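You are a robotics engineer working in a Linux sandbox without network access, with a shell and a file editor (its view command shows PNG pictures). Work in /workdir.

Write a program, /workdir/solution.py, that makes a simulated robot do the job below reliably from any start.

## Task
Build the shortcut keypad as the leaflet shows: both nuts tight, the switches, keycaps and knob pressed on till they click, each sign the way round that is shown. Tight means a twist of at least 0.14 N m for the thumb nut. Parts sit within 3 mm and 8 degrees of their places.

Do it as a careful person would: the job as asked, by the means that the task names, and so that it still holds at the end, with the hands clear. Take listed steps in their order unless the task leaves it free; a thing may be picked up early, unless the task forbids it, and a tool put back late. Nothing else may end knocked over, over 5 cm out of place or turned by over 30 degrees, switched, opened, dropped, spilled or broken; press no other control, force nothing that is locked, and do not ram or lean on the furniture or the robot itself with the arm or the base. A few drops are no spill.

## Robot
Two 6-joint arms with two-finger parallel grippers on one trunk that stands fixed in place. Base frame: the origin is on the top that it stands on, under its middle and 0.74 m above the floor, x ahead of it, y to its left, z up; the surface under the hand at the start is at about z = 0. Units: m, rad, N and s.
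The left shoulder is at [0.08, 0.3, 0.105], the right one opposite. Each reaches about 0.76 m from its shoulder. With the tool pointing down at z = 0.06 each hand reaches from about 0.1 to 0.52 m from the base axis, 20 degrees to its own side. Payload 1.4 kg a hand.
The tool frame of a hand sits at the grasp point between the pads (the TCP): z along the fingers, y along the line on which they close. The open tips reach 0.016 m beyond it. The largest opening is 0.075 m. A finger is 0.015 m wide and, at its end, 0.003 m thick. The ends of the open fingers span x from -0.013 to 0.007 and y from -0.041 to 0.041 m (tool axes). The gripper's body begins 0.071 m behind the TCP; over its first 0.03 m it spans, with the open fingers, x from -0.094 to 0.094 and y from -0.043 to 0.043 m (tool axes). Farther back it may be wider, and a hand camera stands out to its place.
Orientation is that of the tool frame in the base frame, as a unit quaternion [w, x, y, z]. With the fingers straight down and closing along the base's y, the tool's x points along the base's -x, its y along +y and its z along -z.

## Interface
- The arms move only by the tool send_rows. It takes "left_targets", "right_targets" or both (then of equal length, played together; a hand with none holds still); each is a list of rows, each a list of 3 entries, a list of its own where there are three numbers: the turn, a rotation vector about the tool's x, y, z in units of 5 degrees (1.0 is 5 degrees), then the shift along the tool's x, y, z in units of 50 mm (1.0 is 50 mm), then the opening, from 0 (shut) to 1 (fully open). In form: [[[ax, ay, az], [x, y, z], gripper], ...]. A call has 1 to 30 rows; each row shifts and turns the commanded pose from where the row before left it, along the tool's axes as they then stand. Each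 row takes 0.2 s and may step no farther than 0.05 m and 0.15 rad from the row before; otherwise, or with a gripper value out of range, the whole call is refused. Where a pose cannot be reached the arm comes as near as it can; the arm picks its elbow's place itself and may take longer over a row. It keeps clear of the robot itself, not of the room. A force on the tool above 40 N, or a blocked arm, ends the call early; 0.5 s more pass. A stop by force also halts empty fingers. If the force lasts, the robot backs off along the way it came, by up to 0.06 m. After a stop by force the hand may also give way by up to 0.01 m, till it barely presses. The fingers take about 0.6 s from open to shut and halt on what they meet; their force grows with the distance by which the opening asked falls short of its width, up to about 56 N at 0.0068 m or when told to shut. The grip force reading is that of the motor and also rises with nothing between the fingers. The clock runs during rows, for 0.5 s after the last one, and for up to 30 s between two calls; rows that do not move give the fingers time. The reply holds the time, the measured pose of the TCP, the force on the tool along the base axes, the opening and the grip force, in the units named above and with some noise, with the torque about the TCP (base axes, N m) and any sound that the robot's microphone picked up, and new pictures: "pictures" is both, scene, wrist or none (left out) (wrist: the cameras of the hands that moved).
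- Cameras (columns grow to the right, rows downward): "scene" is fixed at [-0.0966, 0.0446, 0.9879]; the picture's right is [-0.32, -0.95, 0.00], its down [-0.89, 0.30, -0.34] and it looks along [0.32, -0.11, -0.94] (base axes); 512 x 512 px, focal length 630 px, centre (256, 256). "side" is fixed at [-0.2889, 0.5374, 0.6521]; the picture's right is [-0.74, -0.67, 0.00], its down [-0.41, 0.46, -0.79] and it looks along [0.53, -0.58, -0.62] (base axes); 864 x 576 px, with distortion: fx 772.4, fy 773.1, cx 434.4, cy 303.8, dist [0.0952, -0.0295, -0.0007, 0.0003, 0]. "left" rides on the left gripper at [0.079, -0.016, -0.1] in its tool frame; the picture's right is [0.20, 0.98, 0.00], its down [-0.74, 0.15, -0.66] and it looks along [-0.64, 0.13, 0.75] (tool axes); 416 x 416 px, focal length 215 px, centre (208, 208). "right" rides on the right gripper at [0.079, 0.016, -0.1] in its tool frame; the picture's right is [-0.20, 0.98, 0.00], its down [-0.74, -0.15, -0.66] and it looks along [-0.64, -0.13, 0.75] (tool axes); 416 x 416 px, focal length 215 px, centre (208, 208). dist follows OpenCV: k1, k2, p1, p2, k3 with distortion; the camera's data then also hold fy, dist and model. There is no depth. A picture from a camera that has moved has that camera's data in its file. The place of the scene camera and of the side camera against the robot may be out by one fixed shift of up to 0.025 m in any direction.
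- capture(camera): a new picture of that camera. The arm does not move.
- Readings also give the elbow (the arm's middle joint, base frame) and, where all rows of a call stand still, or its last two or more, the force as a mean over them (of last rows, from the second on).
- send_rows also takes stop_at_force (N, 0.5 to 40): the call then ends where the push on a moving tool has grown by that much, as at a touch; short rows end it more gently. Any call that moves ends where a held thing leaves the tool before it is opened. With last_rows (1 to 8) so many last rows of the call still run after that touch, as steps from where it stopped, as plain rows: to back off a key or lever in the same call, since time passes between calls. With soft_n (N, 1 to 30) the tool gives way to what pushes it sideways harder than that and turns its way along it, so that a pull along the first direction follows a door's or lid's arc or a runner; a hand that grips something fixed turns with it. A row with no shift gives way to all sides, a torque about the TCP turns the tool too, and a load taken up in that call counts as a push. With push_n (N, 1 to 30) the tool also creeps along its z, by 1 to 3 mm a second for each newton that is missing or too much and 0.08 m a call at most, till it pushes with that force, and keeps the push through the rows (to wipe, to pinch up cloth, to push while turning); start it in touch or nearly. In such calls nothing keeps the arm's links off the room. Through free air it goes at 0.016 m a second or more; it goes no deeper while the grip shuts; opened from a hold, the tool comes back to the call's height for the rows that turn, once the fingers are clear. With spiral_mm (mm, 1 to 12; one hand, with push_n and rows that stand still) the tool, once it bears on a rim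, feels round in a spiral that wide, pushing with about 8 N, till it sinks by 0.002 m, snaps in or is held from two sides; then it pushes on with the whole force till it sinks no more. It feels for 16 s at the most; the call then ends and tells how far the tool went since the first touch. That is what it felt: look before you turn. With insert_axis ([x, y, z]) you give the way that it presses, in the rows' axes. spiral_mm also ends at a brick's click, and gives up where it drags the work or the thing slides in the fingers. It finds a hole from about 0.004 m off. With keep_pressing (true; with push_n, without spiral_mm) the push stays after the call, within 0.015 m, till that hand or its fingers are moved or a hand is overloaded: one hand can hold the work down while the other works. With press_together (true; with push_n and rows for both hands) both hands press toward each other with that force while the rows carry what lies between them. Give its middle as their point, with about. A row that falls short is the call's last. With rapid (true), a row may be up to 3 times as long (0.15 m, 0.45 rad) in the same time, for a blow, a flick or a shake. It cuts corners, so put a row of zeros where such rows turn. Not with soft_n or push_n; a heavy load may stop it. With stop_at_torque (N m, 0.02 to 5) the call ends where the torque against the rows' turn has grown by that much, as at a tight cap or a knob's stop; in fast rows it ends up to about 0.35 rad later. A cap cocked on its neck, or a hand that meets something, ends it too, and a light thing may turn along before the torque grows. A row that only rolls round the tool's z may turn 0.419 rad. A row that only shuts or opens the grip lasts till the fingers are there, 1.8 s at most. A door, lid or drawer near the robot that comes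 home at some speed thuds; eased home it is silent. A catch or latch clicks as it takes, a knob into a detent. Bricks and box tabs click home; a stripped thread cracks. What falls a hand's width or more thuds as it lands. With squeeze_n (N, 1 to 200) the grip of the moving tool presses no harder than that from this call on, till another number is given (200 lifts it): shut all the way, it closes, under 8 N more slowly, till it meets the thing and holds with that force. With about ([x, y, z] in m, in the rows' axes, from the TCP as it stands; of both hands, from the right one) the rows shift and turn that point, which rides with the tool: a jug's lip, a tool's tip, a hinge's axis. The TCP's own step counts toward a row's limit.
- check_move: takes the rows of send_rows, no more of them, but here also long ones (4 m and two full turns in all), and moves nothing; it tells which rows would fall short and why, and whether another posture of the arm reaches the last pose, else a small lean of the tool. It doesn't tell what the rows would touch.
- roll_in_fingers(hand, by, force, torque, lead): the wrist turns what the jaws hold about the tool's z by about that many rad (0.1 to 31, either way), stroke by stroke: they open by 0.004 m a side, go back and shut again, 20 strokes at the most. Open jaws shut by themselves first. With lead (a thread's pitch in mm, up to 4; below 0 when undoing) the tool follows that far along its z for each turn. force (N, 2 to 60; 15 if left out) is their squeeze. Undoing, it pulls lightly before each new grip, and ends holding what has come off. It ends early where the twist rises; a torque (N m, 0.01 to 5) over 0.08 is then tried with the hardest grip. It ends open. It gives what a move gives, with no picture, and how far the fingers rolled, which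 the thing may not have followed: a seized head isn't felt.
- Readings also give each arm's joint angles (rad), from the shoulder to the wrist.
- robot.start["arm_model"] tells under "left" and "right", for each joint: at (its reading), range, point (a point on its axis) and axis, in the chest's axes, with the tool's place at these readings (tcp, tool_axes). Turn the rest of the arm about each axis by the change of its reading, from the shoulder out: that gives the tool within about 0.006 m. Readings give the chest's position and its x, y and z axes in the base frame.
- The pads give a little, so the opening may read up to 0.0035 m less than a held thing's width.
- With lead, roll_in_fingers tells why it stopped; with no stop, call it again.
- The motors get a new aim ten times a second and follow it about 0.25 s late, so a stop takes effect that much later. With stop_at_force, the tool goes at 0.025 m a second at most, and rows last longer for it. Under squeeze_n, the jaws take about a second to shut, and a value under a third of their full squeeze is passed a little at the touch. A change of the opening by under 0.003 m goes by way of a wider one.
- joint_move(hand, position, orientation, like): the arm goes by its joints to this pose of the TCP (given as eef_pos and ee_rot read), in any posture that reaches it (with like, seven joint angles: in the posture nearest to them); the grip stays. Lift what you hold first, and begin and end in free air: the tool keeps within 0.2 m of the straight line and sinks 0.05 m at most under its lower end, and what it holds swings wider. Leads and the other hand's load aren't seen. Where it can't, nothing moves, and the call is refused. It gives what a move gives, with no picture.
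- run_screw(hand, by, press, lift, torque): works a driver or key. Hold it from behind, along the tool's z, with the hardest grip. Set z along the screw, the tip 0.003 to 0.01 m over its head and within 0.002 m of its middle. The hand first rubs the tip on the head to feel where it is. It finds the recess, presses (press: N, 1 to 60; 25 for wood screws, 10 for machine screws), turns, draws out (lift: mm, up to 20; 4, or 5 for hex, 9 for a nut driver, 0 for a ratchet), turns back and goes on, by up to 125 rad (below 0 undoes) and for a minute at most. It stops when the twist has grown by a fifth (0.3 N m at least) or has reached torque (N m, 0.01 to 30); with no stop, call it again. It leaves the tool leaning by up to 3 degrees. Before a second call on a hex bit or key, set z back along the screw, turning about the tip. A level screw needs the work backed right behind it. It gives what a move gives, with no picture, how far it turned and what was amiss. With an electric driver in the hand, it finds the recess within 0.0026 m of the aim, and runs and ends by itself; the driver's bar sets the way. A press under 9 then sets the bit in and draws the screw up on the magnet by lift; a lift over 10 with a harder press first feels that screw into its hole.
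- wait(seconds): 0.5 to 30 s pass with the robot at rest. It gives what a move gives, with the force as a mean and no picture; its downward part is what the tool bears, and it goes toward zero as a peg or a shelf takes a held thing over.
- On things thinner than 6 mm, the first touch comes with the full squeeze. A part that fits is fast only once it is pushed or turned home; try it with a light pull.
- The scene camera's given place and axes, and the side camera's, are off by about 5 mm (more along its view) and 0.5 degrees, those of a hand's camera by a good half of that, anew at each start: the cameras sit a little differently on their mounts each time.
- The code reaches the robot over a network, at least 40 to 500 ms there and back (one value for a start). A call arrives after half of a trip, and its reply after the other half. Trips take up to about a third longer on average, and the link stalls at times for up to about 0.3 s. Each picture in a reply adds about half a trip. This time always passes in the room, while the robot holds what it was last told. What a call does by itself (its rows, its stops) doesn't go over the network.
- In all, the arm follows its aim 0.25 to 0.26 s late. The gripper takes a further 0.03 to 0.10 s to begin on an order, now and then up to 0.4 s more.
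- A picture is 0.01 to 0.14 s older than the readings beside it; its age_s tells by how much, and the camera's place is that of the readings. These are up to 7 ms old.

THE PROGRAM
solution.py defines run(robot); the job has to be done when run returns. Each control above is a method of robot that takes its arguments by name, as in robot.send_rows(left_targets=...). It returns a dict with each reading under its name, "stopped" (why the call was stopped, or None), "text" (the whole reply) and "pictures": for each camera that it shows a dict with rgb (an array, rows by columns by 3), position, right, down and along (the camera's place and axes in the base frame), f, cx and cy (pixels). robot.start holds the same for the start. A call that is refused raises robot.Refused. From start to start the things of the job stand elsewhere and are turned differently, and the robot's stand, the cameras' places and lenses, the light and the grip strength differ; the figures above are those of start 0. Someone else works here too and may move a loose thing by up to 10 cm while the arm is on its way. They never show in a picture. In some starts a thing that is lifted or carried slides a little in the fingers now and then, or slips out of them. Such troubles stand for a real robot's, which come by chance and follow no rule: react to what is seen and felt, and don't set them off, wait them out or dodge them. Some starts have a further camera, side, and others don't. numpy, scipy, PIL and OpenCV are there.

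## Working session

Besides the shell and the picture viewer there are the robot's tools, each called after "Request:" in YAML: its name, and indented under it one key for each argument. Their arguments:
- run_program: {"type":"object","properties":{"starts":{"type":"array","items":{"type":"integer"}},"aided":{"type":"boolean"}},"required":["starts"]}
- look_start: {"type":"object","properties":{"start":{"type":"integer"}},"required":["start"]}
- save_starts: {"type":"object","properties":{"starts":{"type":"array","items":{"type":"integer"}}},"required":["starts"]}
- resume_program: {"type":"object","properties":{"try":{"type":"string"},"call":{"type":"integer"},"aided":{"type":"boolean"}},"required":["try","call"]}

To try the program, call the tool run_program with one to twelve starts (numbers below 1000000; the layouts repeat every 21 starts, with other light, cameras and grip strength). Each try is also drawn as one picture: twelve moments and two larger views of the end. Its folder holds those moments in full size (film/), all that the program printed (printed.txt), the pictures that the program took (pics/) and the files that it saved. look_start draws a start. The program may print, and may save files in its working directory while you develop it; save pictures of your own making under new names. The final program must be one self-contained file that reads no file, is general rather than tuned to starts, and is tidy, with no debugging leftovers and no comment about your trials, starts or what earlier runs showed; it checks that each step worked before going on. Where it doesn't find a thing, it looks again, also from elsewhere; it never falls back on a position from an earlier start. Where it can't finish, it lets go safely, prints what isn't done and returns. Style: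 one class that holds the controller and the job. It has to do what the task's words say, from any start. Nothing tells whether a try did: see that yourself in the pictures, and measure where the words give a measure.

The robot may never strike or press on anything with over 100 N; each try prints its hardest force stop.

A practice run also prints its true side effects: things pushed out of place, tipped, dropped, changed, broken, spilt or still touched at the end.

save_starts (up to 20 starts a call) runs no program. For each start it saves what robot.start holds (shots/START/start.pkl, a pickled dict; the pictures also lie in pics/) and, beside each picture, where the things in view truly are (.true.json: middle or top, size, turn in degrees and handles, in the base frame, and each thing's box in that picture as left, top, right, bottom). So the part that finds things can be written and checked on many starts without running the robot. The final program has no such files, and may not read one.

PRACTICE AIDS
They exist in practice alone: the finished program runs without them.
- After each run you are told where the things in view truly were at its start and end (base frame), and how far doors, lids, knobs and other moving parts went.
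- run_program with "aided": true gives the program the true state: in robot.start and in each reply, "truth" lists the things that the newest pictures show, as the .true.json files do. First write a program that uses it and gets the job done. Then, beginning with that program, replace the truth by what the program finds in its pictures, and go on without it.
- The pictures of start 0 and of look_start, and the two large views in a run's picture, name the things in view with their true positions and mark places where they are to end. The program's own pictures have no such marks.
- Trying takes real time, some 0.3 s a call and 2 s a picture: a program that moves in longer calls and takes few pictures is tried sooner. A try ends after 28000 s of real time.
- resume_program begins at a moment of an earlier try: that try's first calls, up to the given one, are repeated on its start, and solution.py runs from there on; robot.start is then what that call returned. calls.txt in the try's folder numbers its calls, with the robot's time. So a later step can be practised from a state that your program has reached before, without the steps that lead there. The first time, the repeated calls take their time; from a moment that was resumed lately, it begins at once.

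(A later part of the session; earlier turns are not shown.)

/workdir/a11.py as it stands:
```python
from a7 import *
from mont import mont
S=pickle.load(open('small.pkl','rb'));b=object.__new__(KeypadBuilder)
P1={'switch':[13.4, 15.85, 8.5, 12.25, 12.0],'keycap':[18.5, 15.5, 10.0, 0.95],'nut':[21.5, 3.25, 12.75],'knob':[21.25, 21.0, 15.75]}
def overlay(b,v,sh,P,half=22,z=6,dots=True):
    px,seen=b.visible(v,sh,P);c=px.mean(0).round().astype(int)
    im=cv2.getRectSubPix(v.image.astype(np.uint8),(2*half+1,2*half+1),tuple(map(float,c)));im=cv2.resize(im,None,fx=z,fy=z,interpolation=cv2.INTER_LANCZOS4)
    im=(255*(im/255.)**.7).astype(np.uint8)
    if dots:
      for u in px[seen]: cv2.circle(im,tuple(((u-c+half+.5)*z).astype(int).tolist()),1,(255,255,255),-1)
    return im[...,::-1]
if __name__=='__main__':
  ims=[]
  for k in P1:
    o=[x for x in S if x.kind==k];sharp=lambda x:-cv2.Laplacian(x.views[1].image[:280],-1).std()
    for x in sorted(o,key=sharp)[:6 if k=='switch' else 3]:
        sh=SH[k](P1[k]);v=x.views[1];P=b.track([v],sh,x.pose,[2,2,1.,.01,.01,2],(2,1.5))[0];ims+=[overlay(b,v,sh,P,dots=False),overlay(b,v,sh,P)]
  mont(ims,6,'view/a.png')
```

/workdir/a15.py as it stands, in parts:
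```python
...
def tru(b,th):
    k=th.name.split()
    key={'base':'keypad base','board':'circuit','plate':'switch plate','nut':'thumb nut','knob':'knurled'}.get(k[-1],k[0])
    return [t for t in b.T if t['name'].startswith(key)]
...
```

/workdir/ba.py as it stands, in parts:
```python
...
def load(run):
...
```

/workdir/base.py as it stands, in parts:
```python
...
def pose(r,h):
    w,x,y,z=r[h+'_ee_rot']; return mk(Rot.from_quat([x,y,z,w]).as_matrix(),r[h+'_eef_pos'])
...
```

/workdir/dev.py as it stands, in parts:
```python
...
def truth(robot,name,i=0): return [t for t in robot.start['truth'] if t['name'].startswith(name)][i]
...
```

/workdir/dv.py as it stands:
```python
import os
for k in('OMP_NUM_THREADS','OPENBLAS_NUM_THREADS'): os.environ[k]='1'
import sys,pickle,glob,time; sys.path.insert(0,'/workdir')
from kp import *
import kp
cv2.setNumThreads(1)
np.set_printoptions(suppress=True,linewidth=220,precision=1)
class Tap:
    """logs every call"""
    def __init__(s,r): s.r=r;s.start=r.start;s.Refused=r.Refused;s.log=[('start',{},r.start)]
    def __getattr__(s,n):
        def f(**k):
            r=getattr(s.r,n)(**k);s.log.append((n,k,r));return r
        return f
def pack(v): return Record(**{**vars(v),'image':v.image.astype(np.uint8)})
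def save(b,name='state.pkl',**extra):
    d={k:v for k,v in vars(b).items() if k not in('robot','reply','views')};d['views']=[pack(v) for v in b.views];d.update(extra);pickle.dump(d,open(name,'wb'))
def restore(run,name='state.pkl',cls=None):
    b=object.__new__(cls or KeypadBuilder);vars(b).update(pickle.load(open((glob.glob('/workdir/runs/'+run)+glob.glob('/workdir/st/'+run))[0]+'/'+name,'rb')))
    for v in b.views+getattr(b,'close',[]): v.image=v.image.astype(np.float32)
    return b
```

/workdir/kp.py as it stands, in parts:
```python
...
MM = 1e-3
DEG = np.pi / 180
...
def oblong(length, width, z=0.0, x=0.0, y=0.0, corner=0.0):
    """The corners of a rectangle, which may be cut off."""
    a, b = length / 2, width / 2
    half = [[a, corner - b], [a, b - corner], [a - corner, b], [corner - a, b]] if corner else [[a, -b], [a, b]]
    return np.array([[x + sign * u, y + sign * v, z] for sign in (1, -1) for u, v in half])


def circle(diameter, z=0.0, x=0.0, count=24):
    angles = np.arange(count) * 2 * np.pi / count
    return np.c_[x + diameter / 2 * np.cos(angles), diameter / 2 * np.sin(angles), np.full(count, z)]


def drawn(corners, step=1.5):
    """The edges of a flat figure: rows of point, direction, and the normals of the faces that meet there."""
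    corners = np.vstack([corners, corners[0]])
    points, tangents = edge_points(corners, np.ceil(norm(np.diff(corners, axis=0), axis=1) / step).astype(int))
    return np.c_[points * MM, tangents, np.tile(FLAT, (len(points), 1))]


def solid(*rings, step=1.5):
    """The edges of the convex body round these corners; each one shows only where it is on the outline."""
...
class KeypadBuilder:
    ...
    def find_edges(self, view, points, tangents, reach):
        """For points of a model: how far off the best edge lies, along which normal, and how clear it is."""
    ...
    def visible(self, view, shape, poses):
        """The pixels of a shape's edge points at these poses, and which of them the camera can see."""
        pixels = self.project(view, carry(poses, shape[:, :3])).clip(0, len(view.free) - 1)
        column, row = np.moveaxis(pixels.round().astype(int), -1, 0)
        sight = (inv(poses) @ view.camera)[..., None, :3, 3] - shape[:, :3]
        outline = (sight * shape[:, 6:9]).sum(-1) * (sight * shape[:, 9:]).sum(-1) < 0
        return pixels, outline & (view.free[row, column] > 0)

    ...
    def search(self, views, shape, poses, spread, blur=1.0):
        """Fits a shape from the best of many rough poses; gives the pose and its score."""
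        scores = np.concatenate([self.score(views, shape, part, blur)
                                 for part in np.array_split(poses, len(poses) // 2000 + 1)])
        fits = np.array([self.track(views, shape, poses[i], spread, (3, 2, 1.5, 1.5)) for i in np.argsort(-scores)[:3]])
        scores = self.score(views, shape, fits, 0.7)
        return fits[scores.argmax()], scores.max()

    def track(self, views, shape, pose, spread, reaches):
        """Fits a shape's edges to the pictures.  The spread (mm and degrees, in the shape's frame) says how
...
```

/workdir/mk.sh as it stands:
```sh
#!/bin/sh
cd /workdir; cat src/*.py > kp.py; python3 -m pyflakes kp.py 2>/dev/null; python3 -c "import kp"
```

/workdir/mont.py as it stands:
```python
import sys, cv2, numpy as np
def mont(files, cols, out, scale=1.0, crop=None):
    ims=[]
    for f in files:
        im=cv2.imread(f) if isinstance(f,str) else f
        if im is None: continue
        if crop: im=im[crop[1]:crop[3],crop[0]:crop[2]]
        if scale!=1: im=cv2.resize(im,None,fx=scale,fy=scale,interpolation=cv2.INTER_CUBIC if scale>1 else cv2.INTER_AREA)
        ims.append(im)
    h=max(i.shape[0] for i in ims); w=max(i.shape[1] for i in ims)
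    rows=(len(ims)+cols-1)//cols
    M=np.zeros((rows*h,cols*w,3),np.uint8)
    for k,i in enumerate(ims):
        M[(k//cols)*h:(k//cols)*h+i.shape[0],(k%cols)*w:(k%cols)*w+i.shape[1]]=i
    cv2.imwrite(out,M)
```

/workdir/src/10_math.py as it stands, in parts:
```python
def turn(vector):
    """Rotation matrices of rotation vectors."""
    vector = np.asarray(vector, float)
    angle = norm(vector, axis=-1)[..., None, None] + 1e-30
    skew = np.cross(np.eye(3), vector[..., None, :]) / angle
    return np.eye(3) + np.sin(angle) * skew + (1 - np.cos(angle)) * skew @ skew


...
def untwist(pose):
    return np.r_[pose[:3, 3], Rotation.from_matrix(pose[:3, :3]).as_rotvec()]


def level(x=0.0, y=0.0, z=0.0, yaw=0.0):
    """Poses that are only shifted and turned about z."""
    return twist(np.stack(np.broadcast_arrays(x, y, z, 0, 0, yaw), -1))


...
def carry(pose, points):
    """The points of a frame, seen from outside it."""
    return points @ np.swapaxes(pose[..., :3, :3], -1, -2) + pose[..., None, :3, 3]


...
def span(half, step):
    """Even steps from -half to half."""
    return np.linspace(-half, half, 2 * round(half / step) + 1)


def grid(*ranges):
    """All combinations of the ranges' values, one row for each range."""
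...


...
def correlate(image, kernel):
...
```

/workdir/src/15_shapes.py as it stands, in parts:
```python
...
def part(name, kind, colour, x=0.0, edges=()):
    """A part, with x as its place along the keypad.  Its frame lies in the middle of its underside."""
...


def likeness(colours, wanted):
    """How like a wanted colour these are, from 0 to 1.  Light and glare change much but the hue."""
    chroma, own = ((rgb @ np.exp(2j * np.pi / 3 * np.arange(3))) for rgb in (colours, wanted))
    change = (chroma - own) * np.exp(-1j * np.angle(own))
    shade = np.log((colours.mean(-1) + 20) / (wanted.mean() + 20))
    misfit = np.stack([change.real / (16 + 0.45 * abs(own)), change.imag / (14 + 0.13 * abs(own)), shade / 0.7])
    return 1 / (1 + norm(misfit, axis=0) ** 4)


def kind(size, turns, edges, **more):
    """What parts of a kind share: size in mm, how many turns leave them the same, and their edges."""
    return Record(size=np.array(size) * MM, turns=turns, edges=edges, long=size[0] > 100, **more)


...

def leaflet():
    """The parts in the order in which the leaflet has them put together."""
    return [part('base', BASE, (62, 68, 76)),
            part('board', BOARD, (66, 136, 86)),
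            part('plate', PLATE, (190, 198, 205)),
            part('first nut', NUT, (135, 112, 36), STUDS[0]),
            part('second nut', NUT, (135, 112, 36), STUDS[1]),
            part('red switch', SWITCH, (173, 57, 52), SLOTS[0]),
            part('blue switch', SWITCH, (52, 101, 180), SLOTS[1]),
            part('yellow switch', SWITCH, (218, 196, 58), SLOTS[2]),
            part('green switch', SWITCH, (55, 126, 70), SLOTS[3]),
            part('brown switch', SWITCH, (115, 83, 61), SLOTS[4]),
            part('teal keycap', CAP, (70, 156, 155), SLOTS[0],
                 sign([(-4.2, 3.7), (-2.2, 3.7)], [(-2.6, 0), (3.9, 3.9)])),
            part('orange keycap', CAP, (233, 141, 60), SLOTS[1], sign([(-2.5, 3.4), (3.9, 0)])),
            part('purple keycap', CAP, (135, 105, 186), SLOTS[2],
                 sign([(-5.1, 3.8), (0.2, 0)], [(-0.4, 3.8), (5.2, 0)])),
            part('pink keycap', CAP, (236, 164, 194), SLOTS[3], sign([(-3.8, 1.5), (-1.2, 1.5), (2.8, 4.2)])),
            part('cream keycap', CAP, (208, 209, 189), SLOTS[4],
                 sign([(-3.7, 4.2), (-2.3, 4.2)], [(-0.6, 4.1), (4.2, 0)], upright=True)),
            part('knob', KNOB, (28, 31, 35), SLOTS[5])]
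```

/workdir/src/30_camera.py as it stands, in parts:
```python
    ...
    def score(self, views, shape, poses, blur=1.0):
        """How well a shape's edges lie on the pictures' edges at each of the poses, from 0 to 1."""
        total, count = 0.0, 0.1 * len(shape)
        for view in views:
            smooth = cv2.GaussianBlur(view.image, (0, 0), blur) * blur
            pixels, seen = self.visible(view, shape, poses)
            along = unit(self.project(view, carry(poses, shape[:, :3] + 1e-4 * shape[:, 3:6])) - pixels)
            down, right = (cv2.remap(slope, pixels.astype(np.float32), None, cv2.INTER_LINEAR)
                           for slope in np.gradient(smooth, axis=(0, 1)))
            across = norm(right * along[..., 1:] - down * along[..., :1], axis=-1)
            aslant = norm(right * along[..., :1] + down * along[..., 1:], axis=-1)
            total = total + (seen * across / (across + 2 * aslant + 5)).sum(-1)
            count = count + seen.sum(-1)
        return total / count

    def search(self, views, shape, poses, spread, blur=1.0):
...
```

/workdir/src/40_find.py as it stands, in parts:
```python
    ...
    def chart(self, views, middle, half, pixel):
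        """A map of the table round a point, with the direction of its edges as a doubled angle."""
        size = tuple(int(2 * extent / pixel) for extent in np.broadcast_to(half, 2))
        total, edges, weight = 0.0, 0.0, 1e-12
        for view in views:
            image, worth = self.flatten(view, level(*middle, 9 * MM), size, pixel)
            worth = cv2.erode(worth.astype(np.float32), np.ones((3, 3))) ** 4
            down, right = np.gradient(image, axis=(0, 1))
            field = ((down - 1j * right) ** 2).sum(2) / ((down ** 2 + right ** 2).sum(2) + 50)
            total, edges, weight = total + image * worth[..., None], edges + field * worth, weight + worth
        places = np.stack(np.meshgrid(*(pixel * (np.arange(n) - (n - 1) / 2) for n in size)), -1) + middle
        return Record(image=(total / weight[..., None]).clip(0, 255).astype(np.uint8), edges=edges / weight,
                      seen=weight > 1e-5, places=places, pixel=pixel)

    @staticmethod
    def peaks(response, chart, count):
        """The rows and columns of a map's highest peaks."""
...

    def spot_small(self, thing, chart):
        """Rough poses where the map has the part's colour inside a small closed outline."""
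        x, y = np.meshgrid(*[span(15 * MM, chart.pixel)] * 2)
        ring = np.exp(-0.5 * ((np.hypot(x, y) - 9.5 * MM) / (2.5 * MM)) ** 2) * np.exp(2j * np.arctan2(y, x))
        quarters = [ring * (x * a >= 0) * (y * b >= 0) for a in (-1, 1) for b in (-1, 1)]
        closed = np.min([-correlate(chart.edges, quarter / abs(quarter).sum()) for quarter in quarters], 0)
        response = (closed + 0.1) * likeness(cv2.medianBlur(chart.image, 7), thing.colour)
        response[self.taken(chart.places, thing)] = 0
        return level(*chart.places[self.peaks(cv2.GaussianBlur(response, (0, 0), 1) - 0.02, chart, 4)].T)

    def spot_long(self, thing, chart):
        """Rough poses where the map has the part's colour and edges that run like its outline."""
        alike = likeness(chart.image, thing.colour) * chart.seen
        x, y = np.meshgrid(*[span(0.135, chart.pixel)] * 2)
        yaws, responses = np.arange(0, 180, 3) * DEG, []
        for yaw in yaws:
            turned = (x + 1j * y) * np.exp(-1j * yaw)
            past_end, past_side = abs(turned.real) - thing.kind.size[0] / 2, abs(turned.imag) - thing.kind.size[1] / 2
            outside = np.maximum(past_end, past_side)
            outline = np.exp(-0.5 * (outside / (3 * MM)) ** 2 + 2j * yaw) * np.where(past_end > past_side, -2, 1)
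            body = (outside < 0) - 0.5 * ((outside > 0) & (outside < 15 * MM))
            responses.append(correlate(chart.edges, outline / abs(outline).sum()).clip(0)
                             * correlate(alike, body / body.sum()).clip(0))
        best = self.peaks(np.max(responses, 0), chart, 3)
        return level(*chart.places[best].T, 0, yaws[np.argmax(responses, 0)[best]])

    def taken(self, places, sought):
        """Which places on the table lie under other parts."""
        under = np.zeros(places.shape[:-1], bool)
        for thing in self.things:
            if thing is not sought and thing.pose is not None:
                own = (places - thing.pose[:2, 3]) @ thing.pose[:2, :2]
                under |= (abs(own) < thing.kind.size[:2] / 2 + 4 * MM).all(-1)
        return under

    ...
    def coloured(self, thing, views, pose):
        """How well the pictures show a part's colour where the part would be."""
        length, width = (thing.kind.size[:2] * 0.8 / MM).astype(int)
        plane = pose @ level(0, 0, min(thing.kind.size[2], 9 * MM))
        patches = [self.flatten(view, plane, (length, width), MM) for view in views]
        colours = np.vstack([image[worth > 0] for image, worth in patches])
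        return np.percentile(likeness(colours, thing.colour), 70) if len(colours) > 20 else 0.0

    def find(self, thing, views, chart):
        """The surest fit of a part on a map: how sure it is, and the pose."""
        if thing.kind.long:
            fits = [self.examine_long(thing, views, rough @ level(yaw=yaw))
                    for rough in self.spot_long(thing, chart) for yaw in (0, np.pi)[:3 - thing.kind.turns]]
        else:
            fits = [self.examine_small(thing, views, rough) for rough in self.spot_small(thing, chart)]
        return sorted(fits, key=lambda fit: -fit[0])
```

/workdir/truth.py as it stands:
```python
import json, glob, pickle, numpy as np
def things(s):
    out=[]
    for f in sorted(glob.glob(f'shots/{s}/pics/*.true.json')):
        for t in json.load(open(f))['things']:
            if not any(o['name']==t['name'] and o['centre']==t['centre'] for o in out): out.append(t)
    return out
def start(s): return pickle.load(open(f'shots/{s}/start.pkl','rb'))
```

View /workdir/view/a.png

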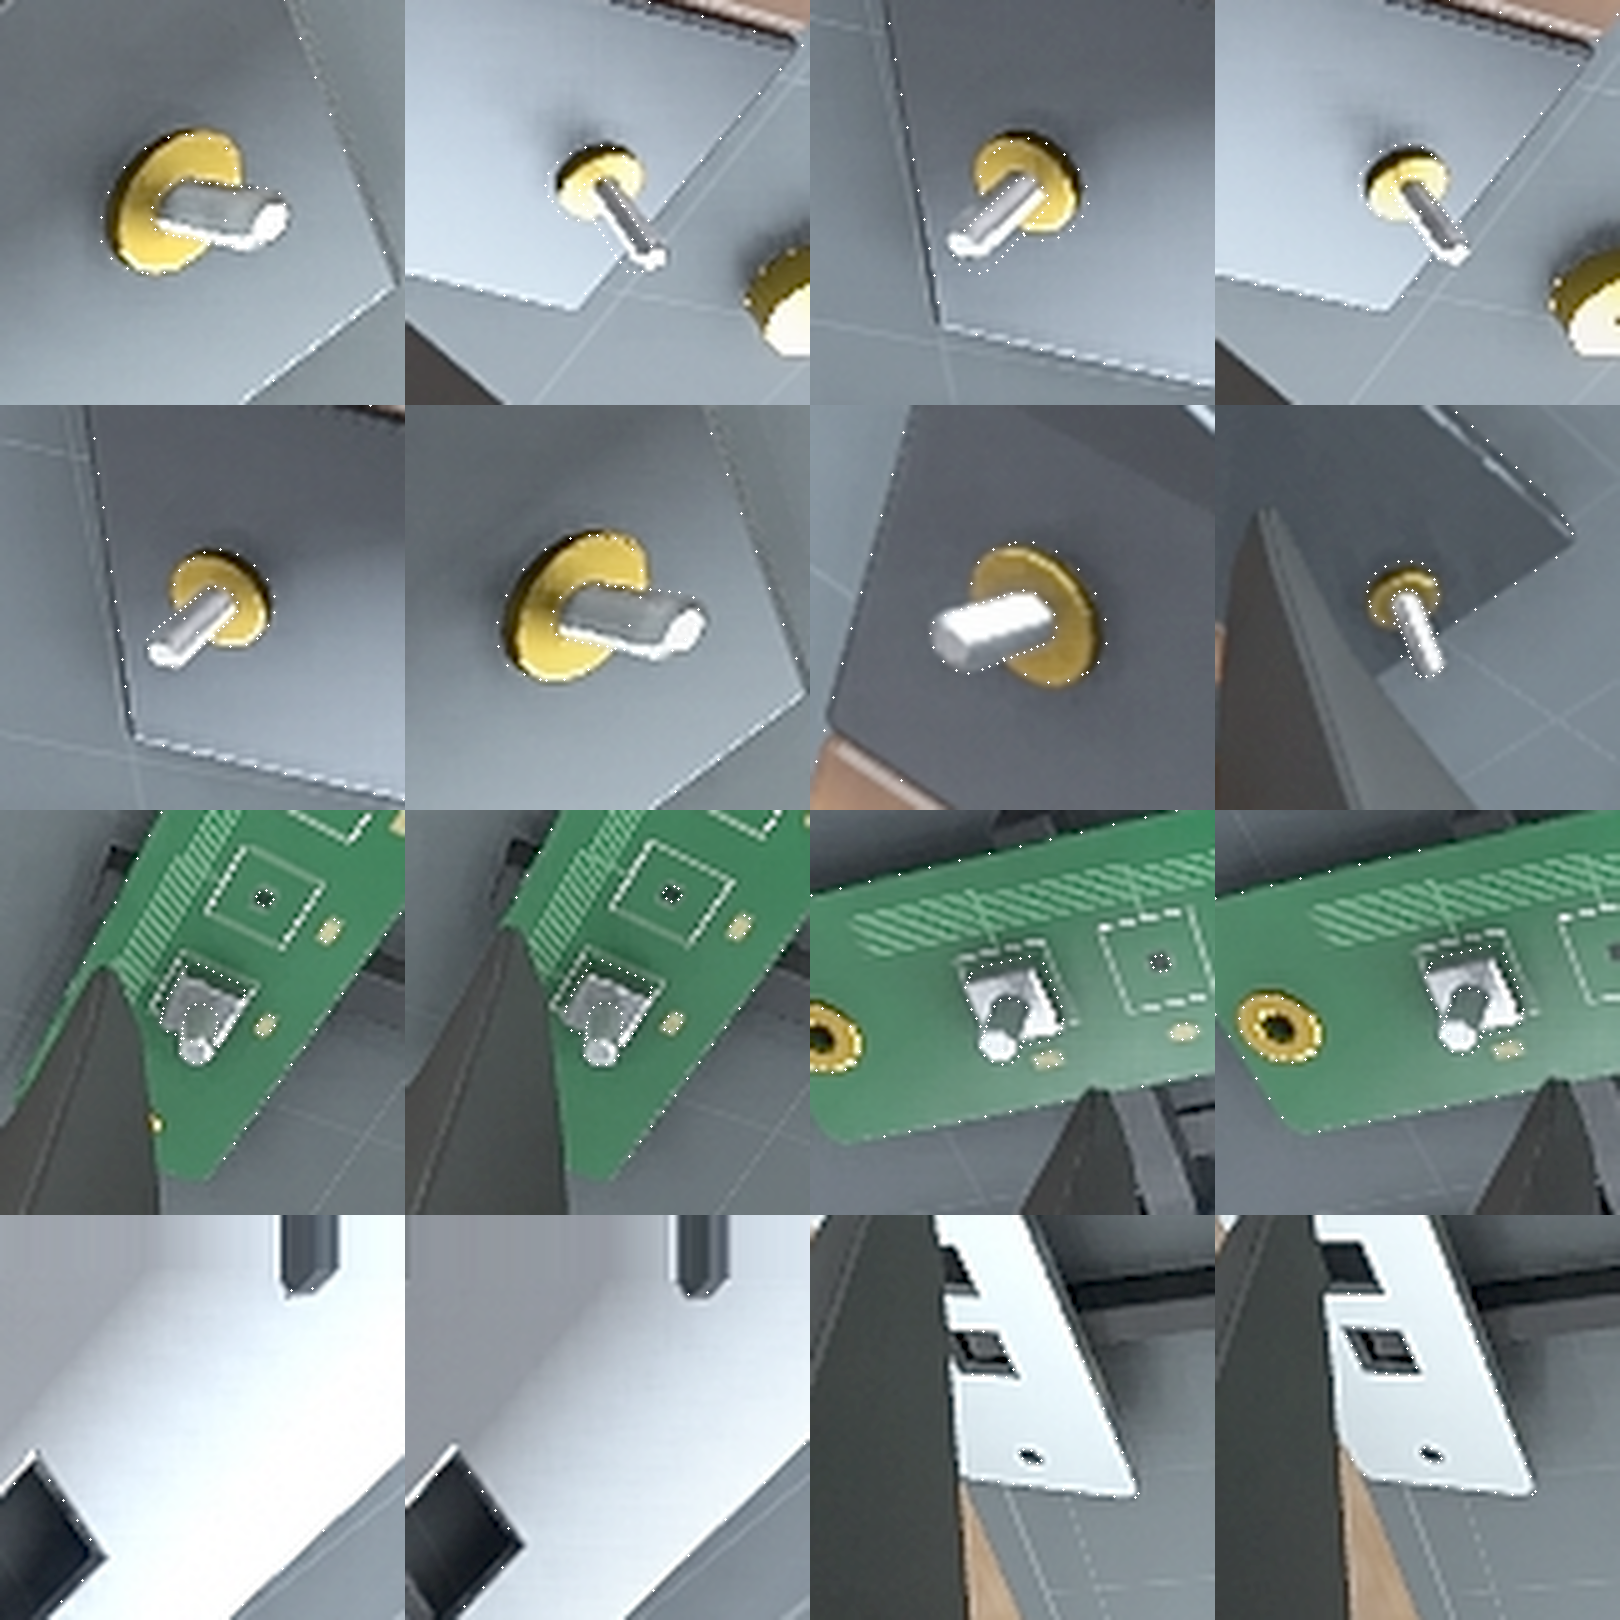

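```bash
cd /workdir; cat > a19.py <<'E'
from a15 import *
from mont import mont
from a11 import overlay
b=object.__new__(KeypadBuilder)
def posts(p): return np.vstack([*(solid(circle(p[0],p[1],x,16),circle(p[0],p[2],x,16),step=3) for x in STUDS),*(solid(circle(p[3],p[2]+1,x,12),circle(p[3],p[4],x,12),step=2) for x in STUDS)])
def body(p): return np.vstack([solid(oblong(p[0],p[1],p[2],y=p[3]),oblong(p[4],p[5],p[6],y=p[7]),step=5),drawn(np.array([[-112,p[8],p[9]],[112,p[8],p[9]]]),10)])
o,_=pickle.load(open('base.pkl','rb'));pp=np.array([13,12,16.5,5,34.5]);pb=np.array([224.75,73.5,.5,-8,224.75,73.5,11.75,-8,-31,11.5])
O=[]
for v,P in o:
    P=P@level(0,.008);sh=posts(pp);seen=b.visible(v,sh,P)[1]
    if min((seen&(sh[:,0]>0)).sum(),(seen&(sh[:,0]<0)).sum())>20: O.append((v,b.search([v],sh,P@level(*grid(span(2,.5),span(2,.5))*MM),[2,2,2,1,.5,1])[0]))
print(len(O))
def cost(sh):
    c=0
    for v,P in O:
        P=b.track([v],sh,P,[3,3,3,2,2,2],(1.5,1.5));seen=b.visible(v,sh,P)[1]
        off,_,w=b.find_edges(v,carry(P,sh[seen,:3]),sh[seen,3:6]@P[:3,:3].T,2);c+=np.mean(w/(1+(off/.6)**2))
    return -c/len(O)
def opt(f,p,steps):
  best=cost(f(p))
  for st in steps:
    for j in range(len(p)):
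        for d in(st,-st):
            q=p.copy();q[j]+=d;c=cost(f(q))
            if c<best-3e-4: best,p=c,q;break
  print(p.tolist(),round(best,3),flush=True);return p
pp=opt(posts,pp,(1,.5,.5,.25));pb=opt(lambda p:np.vstack([body(p),posts(pp),posts(pp)]),pb,(2,1,1,1,.5,.5,.25))
sh=np.vstack([body(pb),posts(pp)]);ims=[];D=[]
for v,P in O:
    A=b.track([v],posts(pp),P,[3,3,1,.3,.3,2],(2,1.5,1.5));B=b.track([v],sh,P,[3,3,1,.3,.3,2],(2,1.5,1.5));D.append(untwist(inv(A)@B)*1e3)
    if len(ims)<4: ims.append(overlay(b,v,sh,B,135,3)[100:-100])
print(np.array(D).T);mont(ims,2,'view/a.png')
E
python3 a19.py
```

```text
16
[13.0, 13.0, 16.5, 5.25, 34.75] -0.644
[221.5, 71.5, 1.5, -8.25, 224.75, 74.25, 11.25, -8.0, -31.0, 11.75] -0.655
[[ -0.3  -0.6  -0.2  -0.1   0.    0.1  -0.3  -0.3   0.1   0.1  -0.3  -0.1   0.   -0.2   0.1  -0.1]
 [  0.2  -0.1   0.1   0.3  -0.4  -0.1  -0.4  -0.2   0.1   0.3   0.4   0.1   0.2   0.    0.3   0.4]
 [ -1.   -1.3   0.1   0.1   0.2  -0.    1.1   0.8   0.2   0.3  -2.7  -1.7   0.5   0.7  -0.   -0. ]
 [ 18.3  15.8   2.    8.2 -13.5  -5.    0.2   2.5   5.7  12.4  -8.4 -10.4   8.1   4.3  12.4  19.6]
 [-10.1  -9.2  -5.8  -2.6  -1.7  -2.1 -11.9  -9.3   0.9   0.8 -10.5  -7.3   4.5   2.1   1.9  -2.4]
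 [  5.    6.2  -2.9  -1.9  -0.1  -1.   -5.7  -4.4   2.2   2.8  -5.   -3.1   1.8  -0.7   1.7  -0.4]]
```

View /workdir/view/a.png

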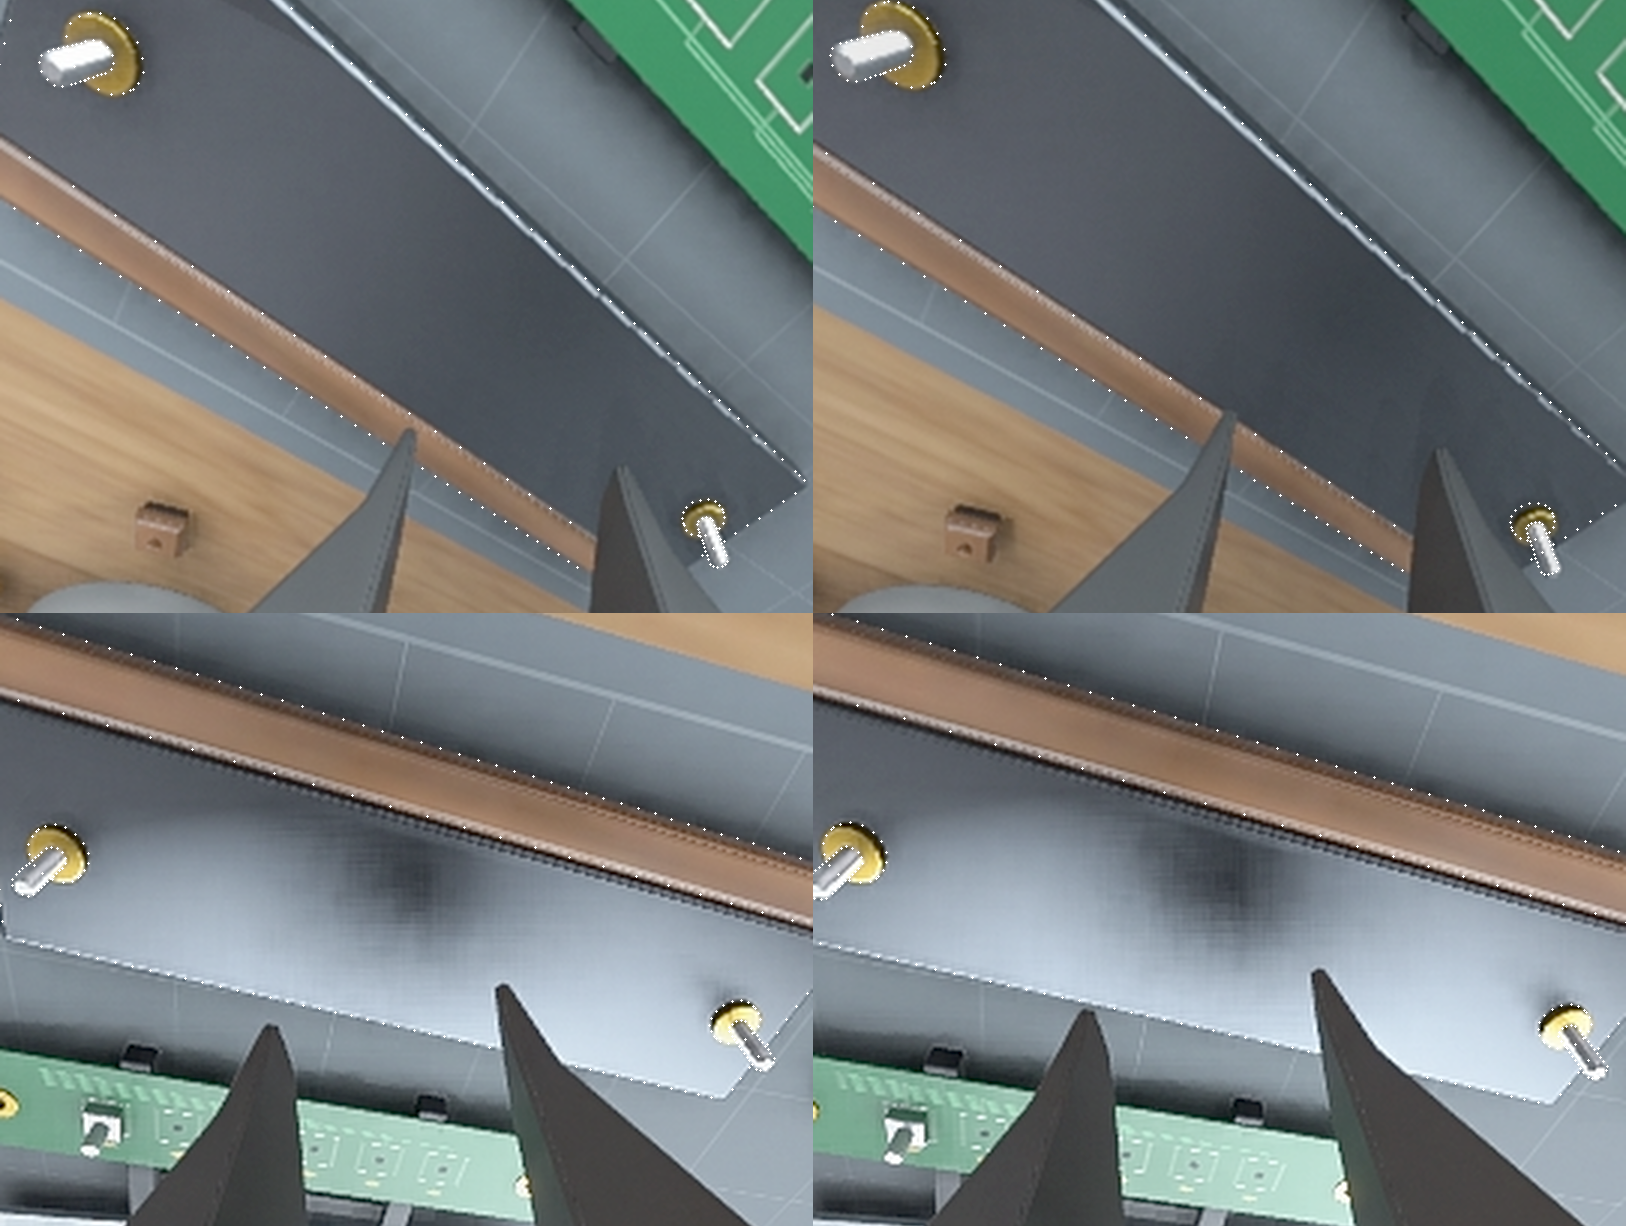

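```bash
cd /workdir; cat runs/014*/solution.py; cat runs/014*/printed.txt | tail -12 | cut -c1-200; cat runs/015*/solution.py;  cat runs/015*/printed.txt | tail -14 | cut -c1-200; python3 -c "
import truth;print(truth.start(0)['arm_model']['left']['range'])"
```

```text
import sys; sys.path.insert(0,'/workdir')
from dev import *
def run(robot):
    x=resumed(robot,'012_start0',102); h='left';K=x.k[h]
    s=(KP@[-.095,0,0,1])[:2]
    def sweep(y0,y1,z0,z1,n):
        rows=[]
        for i in range(1,n+1):
            rows+=x.rows(h,x.read_for(h,mk(down(y0+(y1-y0)*i/n),[*s,z0+(z1-z0)*i/n])),n=1)
        return rows
    def state(tag):
        r=x.last;qc=K.ik(x.cmd[h],jq(r,h));T=inv(KP)@x.true(h)
        print(tag,r['clock'],(T[:3,3]*1e3).round(1),'q6 %.2f lag6 %.1f'%(jq(r,h)[5],(qc-qest(K,r,h))[5]*1e3),r[h+'_ft_torque'][2],r[h+'_finger_gap'],r[h+'_finger_force'],(r['stopped'] or '')[20:70])
    try:
      x.sync(h);az=-56;A,B=az+85,az-85
      x.call('send_rows',left_targets=sweep(-60,B,.047,.046,4),rapid=True,squeeze_n=10);state('first')
      for i in range(16):
        x.g[h]=.42;rows=[[[0,0,0],[0,0,0],.42]]+sweep(B,A,.046,.046,7)
        x.call('send_rows',left_targets=rows,rapid=True);state('  back')
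        x.g[h]=0;rows=[[[0,0,0],[0,0,0],0]]+sweep(A,B,.046,.044,7)
        x.call('send_rows',left_targets=rows,rapid=True,stop_at_torque=.1);state('turn')
        if i%4==0 or x.last['stopped']: x.pic(h);print([ (t['centre'],t['yaw']) for t in x.log[-1][2]['truth'] if t['name'][:5] in('thumb','keypa')][:2])
        if x.last['stopped']: print(x.last['stopped'],extra(x));break
    finally: x.save()
turn 167.3 [-96.9   1.4  46.5] q6 -1.30 lag6 -4.8 0.05 0.0218 7.0 
[([0.201, -0.019, 0.019], -92.0), ([0.212, 0.076, 0.033], 155.0)]
  back 170.2 [-95.1  -1.8  47. ] q6 1.33 lag6 14.6 -0.02 0.0315 0.0 
turn 173.6 [-96.2   0.9  46.3] q6 -1.30 lag6 -5.1 0.04 0.0203 12.4 
  back 176.3 [-95.9  -1.2  47.1] q6 1.33 lag6 14.5 -0.01 0.0312 0.1 
turn 180.2 [-96.7   1.6  46.3] q6 -1.30 lag6 -4.7 0.01 0.021 10.3 
  back 183.1 [-95.4  -1.6  47.6] q6 1.33 lag6 11.4 -0.05 0.0317 0.1 
turn 187.1 [-96.7   1.5  46.7] q6 -1.29 lag6 -6.3 0.05 0.0212 7.8 
  back 189.8 [-94.7  -0.9  47.8] q6 1.33 lag6 12.6 -0.02 0.0318 0.1 
turn 193.6 [-97.6   0.3  47.6] q6 -0.51 lag6 -793.8 -0.08 0.0201 11.0 ft hand): the torque grew by the amount asked; the
[([0.201, -0.019, 0.019], -92.0), ([0.212, 0.076, 0.032], -91.0)]
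stopped in row 7 (left hand): the torque grew by the amount asked; the commanded pose is now the measured one []
import sys; sys.path.insert(0,'/workdir')
from dev import *
def run(robot):
    x=resumed(robot,'014_start0',132); h='left';K=x.k[h]
    def state(tag):
        r=x.last;qc=K.ik(x.cmd[h],jq(r,h));T=inv(KP)@x.true(h);q=qest(K,r,h)
        print(tag,(T[:3,3]*1e3).round(1),'q6 %.3f lag6 %.1f'%(q[5],(qc-q)[5]*1e3),r[h+'_ft_torque'][2],r[h+'_finger_force'],(r['stopped'] or '')[20:70],extra(x),[t['yaw'] for t in r.get('truth',[]) if t['name'][:5] in('thumb','keypa')][:2])
    try:
      x.sync(h);x.grip(h,0,squeeze_n=30);state('grip')
      for i in range(14):
        T=x.cmd[h]@mk(rv([0,0,.03]),[0,0,0])
        x.go(h,T[:3,3],T[:3,:3],still=2,pictures='wrist' if i%2 else 'none');state('t')
      x.grip(h,.5);x.rel(h,[0,0,.03]);x.pic(h)
    finally: x.save()
t [-97.3   0.5  47. ] q6 -0.528 lag6 -25.4 -0.01 26.1  [] [-92.0, -93.0]
t [-97.    0.1  47.1] q6 -0.539 lag6 -40.0 0.11 26.3  [] [-92.0, -93.0]
t [-96.8   0.3  47.1] q6 -0.563 lag6 -43.2 0.12 25.6  [] [-92.0, -94.0]
t [-96.8   0.3  47.1] q6 -0.590 lag6 -41.8 0.13 25.8  [] [-92.0, -95.0]
t [-96.8   0.4  46.9] q6 -0.621 lag6 -37.7 0.11 26.5  [] [-92.0, -96.0]
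t [-96.9   0.2  47.2] q6 -0.644 lag6 -41.6 0.11 26.2  [] [-92.0, -98.0]
t [-96.8   0.2  47.2] q6 -0.667 lag6 -45.5 0.12 25.9  [] [-92.0, -99.0]
t [-96.8   0.3  47.2] q6 -0.691 lag6 -47.7 0.16 25.6  [] [-92.0, -101.0]
t [-96.8   0.4  47.2] q6 -0.719 lag6 -46.9 0.11 25.9  [] [-92.0, -102.0]
t [-96.9   0.4  47.2] q6 -0.747 lag6 -45.6 0.15 26.4  [] [-92.0, -104.0]
t [-96.8   0.4  47.2] q6 -0.768 lag6 -50.9 0.17 26.3  [] [-92.0, -105.0]
t [-96.7   0.4  47.2] q6 -0.791 lag6 -55.5 0.18 26.9  [] [-92.0, -106.0]
t [-96.6   0.5  47.2] q6 -0.820 lag6 -53.3 0.19 26.4  [] [-92.0, -108.0]
t [-96.9   0.5  47.1] q6 -0.846 lag6 -54.5 0.22 26.4  [] [-92.0, -109.0]
[[-2.58309, 3.01942], [-1.53589, 2.05949], [0.0, 0.0], [0.03491, 3.05433], [-1.53589, 1.53589], [0.03491, 3.10669], [-2.05949, 2.05949]]
```

```bash
cd /workdir; python3 - <<'E'
s=open('src/15_shapes.py').read()
a=s.index('def kind(');e=s.index('def leaflet')
s=s[:a]+'''def kind(size, turns, edges, patch=None, **more):
    """What parts of a kind share.  Its turns leave it the same, and its patch has the part's colour."""
    low, high = np.array(size).T * MM
    patch = np.array(patch or size).T * MM
    return Record(middle=(low + high) / 2, half=(high - low) / 2, top=high[2], turns=turns, edges=edges,
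                  patch=Record(middle=patch.mean(0), half=(patch[1] - patch[0]) / 2), long=high[0] > 0.1, **more)


def block(length, width, height):
    return [(-length / 2, length / 2), (-width / 2, width / 2), (0, height)]


SLOTS = [-60, -36, -12, 12, 36, 60]
STUDS = [-95, 95]
BASE = kind([(-113, 113), (-45, 29), (0, 12)], 1,
            [solid(oblong(222, 72, 1.5, y=-8), oblong(224.7, 74, 11.2, y=-8), step=6),
             drawn(np.array([[-112, -31, 11.7], [112, -31, 11.7]]), 12),
             *(solid(circle(13, 13, x, 16), circle(13, 16.5, x, 16), step=2) for x in STUDS),
             *(solid(circle(5.2, 17.5, x, 12), circle(5.2, 34.7, x, 12)) for x in STUDS)],
            patch=[(-113, 113), (-44, -31), (0, 12)])
BOARD = kind(block(210, 44, 2), 1,
             [solid(oblong(209.8, 43.8, 0), oblong(209.8, 43.8, 2), step=5),
              *(drawn(oblong(4.5, 2.8, 2, x, 13), 2.5) for x in SLOTS),
              *(drawn(oblong(2.8, 2.8, 2, x)) for x in SLOTS[:5]),
              solid(oblong(11.3, 11.3, 2, SLOTS[5]), oblong(11.3, 11.3, 8.8, SLOTS[5]), step=2),
              solid(circle(6, 9, SLOTS[5], 12), circle(6, 18, SLOTS[5], 12), step=2),
              *(drawn(circle(13, 3.5, x, 16), 4) for x in STUDS)])
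PLATE = kind(block(214, 48, 4), 2,
             [drawn(oblong(214, 48, 4, corner=2), 5),
              *(drawn(oblong(14.2, 14.2, 4, x), 4) for x in SLOTS),
              *(drawn(circle(5.8, 4, x, 8), 4) for x in STUDS)])
NUT = kind(block(21, 21, 13), 0,
           [solid(circle(21.5, 3.3), circle(21.5, 12.8), step=3), drawn(circle(5.4, 12.8, 0, 8), 4)])
SWITCH = kind(block(15, 15, 16), 4,
              [solid(oblong(13.4, 13.4), oblong(15.8, 15.8, 8.5), oblong(12.3, 12.3, 12), step=2)])
CAP = kind(block(17.5, 17.5, 11), 1,
           [solid(oblong(18.5, 18.5, corner=1), oblong(15.5, 15.5, 10, corner=1), step=2)])
KNOB = kind(block(21, 21, 17), 0, [solid(circle(21.2), circle(21, 15.8), step=3)])


'''+s[e:]
s=s.replace("part('base', BASE, (62, 68, 76))","part('base', BASE, (160, 118, 88))").replace('(16 + 0.45 * abs(own))','(20 + 0.6 * abs(own))').replace('(14 + 0.13 * abs(own))','(18 + 0.12 * abs(own))').replace('shade / 0.7','shade / 0.85').replace('(28, 31, 35)','(34, 36, 40)').replace('(208, 209, 189)','(210, 210, 196)')
open('src/15_shapes.py','w').write(s)
s=open('src/40_find.py').read()
a=s.index("            turned = (x + 1j");e=s.index("            responses.append(correlate")
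s=s[:a]+'''            own = np.stack([x, y], -1) @ turn([0, 0, yaw])[:2, :2]
            past = abs(own - kind.middle[:2]) - kind.half[:2]
            outline = np.exp(-0.5 * (past.max(2) / (3 * MM)) ** 2 + 2j * yaw) * np.where(past.argmax(2), 1, -2)
            outside = (abs(own - kind.patch.middle[:2]) - kind.patch.half[:2]).max(2)
            body = (outside < 0) - 0.5 * ((outside > 0) & (outside < kind.patch.half[1] / 2))
'''+s[e:]
s=s.replace("        alike = likeness(chart.image, thing.colour) * chart.seen\n","        kind, alike = thing.kind, likeness(chart.image, thing.colour) * chart.seen\n").replace("np.arange(0, 180, 3) * DEG","np.arange(0, 360 if kind is BASE else 180, 3) * DEG")
s=s.replace("(abs(own) < thing.kind.size[:2] / 2 + 4 * MM)","(abs(own - thing.kind.middle[:2]) < thing.kind.half[:2] + 4 * MM)")
s=s.replace('''        length, width = (thing.kind.size[:2] * 0.8 / MM).astype(int)
        plane = pose @ level(0, 0, min(thing.kind.size[2], 9 * MM))
''','''        length, width = (thing.kind.patch.half[:2] * 1.6 / MM).astype(int)
        plane = pose @ level(*thing.kind.patch.middle[:2], min(thing.kind.top, 9 * MM))
''').replace("(0, np.pi)[:3 - thing.kind.turns]","(0, np.pi)[:1 + (thing.kind is BOARD)]")
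open('src/40_find.py','w').write(s)
s=open('src/30_camera.py').read()
s=s.replace('''        total, count = 0.0, 0.1 * len(shape)
''','''        total, count = 0.0, 0.05 * len(shape)
''').replace("total = total + (seen * across / (across + 2 * aslant + 5)).sum(-1)","total = total + (seen * np.sqrt(across / (across + 2 * aslant + 4))).sum(-1)").replace("        return total / count\n","        return (total / count) ** 2\n")
open('src/30_camera.py','w').write(s)
E
./mk.sh; python3 a15.py : 63 64 65 66 67 68 69 > o1.txt & python3 a15.py : 70 71 72 73 74 75 > o2.txt; wait; cat o1.txt o2.txt
```

```text
63  bas 54/22[z2 t1] boa 54/45[z10 t1] pla 79/24[z10 t0] 22s fir 39/15 sec 36/15 red 46/20 blu 45/12 yel 47/14 gre 45/13 bro 0/31 tea 49/10 ora 52/21 pur 44/11 pin 48/18 cre 54/31 kno 39/16 49s
64  bas 53/24[z-1 t1] boa 55/47[z2 t2] pla 81/51[z-1 t1] 19s fir 47/16 sec 42/23 red 47/22 blu 45/15 yel 54/17 gre 39/11 bro 42/30 tea 50/11 ora 54/26 pur 46/12 pin 55/20 cre 52/30 kno 47/18 49s
65  bas 59/23[z2 t1] boa 47/39[z10 t1] pla 75/50[z9 t1] 20s fir 43/18 sec 39/18 red 47/16 blu 46/17 yel 53/15 gre 43/11 bro 30/31 tea 41/14 ora 52/21 pur 39/12 pin 47/17 cre 46/25 kno 48/20 40s
66  bas 51/17[z-1 t1] boa 43/35[z-2 t1] pla 58/18[z6 t1] 13s fir 48/18 sec 46/27 red 40/27 blu 47/10 yel 45/19 gre 40/14 bro 39/29 tea 50/11 ora 51/26 pur 46/6 pin 50/11 cre 45/29(yaw90) kno 44/21 33s
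67  bas 53/20[z2 t1] boa 53/41[z6 t3] pla 81/31[z11 t1] 14s fir 50/23 sec 43/23 red 44/18 blu 44/14 yel 49/14 gre 43/11 bro 38/27 tea 48/12 ora 44/19 pur 46/12 pin 50/19 cre 50/30 kno 47/18 32s
68  bas 54/22[z1 t1] boa 58/49[z-1 t1] pla 75/14[z11 t2] 15s fir 47/21 sec 47/21 red 47/18 blu 43/12 yel 49/16 gre 41/15 bro 38/28 tea 47/11 ora 44/24 pur 44/10 pin 49/13 cre 52/28 kno 46/19 35s
69  bas 57/21[z-1 t1] boa 56/47[z5 t1] pla 75/42[z6 t0] 15s fir 47/27 sec 45/27 red 48/17 blu 45/12 yel 45/23 gre 37/11 bro 36/30 tea 46/12 ora 43/24 pur 44/10 pin 52/21 cre 56/31 kno 50/19 36s
70  bas 56/18[z1 t2] boa 45/36[z9 t5] pla 58/28[z9 t2] 23s fir 43/31 sec 39/31 red 41/19 blu 46/14 yel 49/15 gre 37/9 bro 33/30 tea 45/12 ora 54/20 pur 37/17(yaw87) pin 53/20 cre 49/33 kno 48/21 51s
71  bas 56/22[z2 t1] boa 54/46[z9 t2] pla 78/47[z8 t0] 20s fir 43/17 sec 42/26 red 44/20 blu 42/12 yel 45/18 gre 38/11 bro 42/27 tea 48/9 ora 50/20 pur 42/9 pin 54/14 cre 53/32 kno 49/20 49s
72  bas 59/23[z2 t1] boa 55/45[z-1 t3] pla 80/58[z9 t1] 19s fir 46/18 sec 45/19 red 41/18 blu 45/12 yel 50/18 gre 27/10 bro 36/30 tea 48/10 ora 49/24 pur 45/11 pin 49/19 cre 50/29 kno 38/20 40s
73  bas 53/23[z2 t1] boa 58/46[z8 t5] pla 84/53[z10 t1] 15s fir 47/16 sec 44/30 red 41/23 blu 42/17 yel 51/17 gre 43/13 bro 43/31 tea 47/12 ora 54/25 pur 49/10 pin 53/19 cre 52/34 kno 35/18 35s
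74  bas 56/23[z1 t1] boa 56/46[z10 t2] pla 70/23[z6 t15] 13s fir 44/26 sec 40/26 red 48/17 blu 45/14 yel 50/17 gre 44/12 bro 37/25 tea 51/8 ora 47/20 pur 51/10 pin 52/14 cre 60/29 kno 49/17 34s
75  bas 54/20[z2 t1] boa 57/42[z10 t1] pla 82/51[z9 t0] 14s fir 49/31 sec 45/31 red 44/25 blu 45/20 yel 48/12 gre 40/14 bro 43/30 tea 50/18 ora 50/16 pur 39/14 pin 53/14 cre 36/31(yaw91) kno 48/21 34s
```

```bash
cd /workdir; python3 - <<'E'
s=open('src/40_find.py').read()
a=s.index("        x, y = np.meshgrid(*[span(15");e=s.index("    def spot_long")
s=s[:a]+'''        response = chart.spots * likeness(chart.plain, thing.colour) * ~self.taken(chart.places, thing)
        return level(*chart.places[self.peaks(response - 0.03, chart, 4)].T)

'''+s[e:]
s=s.replace('''        return Record(image=(total / weight[..., None]).clip(0, 255).astype(np.uint8), edges=edges / weight,
                      seen=weight > 1e-5, places=places, pixel=pixel)
''','''        image, edges = (total / weight[..., None]).clip(0, 255).astype(np.uint8), edges / weight
        offsets = np.add.outer(1j * span(15 * MM, pixel), span(15 * MM, pixel))
        ring = np.exp(-0.5 * ((abs(offsets) - 9.5 * MM) / (2.5 * MM)) ** 2 + 2j * np.angle(offsets))
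        arcs = [ring * np.exp(6 * np.cos(np.angle(offsets) - angle * DEG)) for angle in range(0, 360, 45)]
        closed = np.sort([-correlate(edges, arc / abs(arc).sum()) for arc in arcs], 0)
        return Record(image=image, plain=cv2.medianBlur(image, 7), edges=edges, seen=weight > 1e-5, places=places,
                      pixel=pixel, spots=cv2.GaussianBlur(closed[:3].mean(0), (0, 0), 1))
''')
open('src/40_find.py','w').write(s)
E
./mk.sh; cat > a20.py <<'E'
from a15 import *
for s in map(int,sys.argv[1:]):
    b=restore('x_%d'%s);b.things=pickle.load(open('st/x_%d/things.pkl'%s,'rb'));ch=b.chart(b.views,[.24,b.things[2].pose[1,3]],[.28,.39],1.5*MM);o=''
    for th in b.things[3:]: th.pose=None
    for th in b.things[4:]:
        r=ch.spots*likeness(ch.plain,th.colour)*~b.taken(ch.places,th);pk=b.peaks(r,ch,8);T=tru(b,th)
        ok=np.array([min(norm(p-t['centre'][:2]) for t in T)<.025 for p in ch.places[pk]]);v=r[pk]
        o+=' %s %.0f/%.0f'%(th.name[:3],100*(v[ok][len(T)-1] if ok.sum()>=len(T) else 0),100*v[~ok][0])
    print(s,o)
E
python3 a20.py 63 64 65 66 67 68 69 > o1.txt & python3 a20.py 70 71 72 73 74 75 > o2.txt; wait; cat o1.txt o2.txt
```

```text
63  sec 41/16 red 33/11 blu 30/9 yel 39/42 gre 36/8 bro 20/25 tea 45/8 ora 42/26 pur 38/9 pin 39/14 cre 37/18 kno 12/13
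64  sec 32/17 red 48/17 blu 36/6 yel 42/49 gre 31/8 bro 30/10 tea 45/6 ora 43/18 pur 33/7 pin 36/12 cre 33/19 kno 34/5
65  sec 38/14 red 42/15 blu 43/9 yel 46/28 gre 30/8 bro 27/13 tea 51/12 ora 50/22 pur 48/13 pin 43/15 cre 39/16 kno 29/4
66  sec 51/24 red 31/18 blu 31/9 yel 31/26 gre 31/9 bro 37/16 tea 39/4 ora 45/21 pur 35/5 pin 30/8 cre 35/16 kno 25/9
67  sec 50/23 red 48/18 blu 48/12 yel 47/48 gre 49/9 bro 39/13 tea 53/9 ora 51/24 pur 43/11 pin 47/18 cre 47/19 kno 30/6
68  sec 42/18 red 44/13 blu 42/11 yel 41/43 gre 37/12 bro 27/13 tea 41/11 ora 47/23 pur 42/10 pin 38/13 cre 45/3 kno 28/5
69  sec 28/17 red 42/10 blu 36/7 yel 28/41 gre 26/8 bro 22/12 tea 48/7 ora 36/20 pur 37/9 pin 39/17 cre 43/14 kno 35/4
70  sec 38/42 red 34/17 blu 43/13 yel 43/39 gre 36/10 bro 29/11 tea 38/9 ora 52/26 pur 36/13 pin 40/16 cre 36/20 kno 36/5
71  sec 35/21 red 36/17 blu 28/13 yel 36/29 gre 19/9 bro 35/15 tea 35/9 ora 44/19 pur 38/9 pin 44/14 cre 44/24 kno 23/8
72  sec 44/15 red 37/13 blu 38/11 yel 38/28 gre 23/7 bro 26/12 tea 40/8 ora 44/28 pur 47/9 pin 40/14 cre 40/20 kno 23/4
73  sec 29/23 red 39/22 blu 41/9 yel 49/35 gre 46/8 bro 41/12 tea 37/8 ora 52/27 pur 44/10 pin 44/17 cre 46/15 kno 15/5
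74  sec 40/30 red 43/12 blu 35/11 yel 44/51 gre 37/10 bro 26/13 tea 48/8 ora 46/14 pur 43/9 pin 43/13 cre 40/21 kno 34/5
75  sec 42/26 red 35/22 blu 32/15 yel 45/35 gre 41/12 bro 38/22 tea 49/19 ora 48/28 pur 33/17 pin 46/16 cre 39/18 kno 49/7
```

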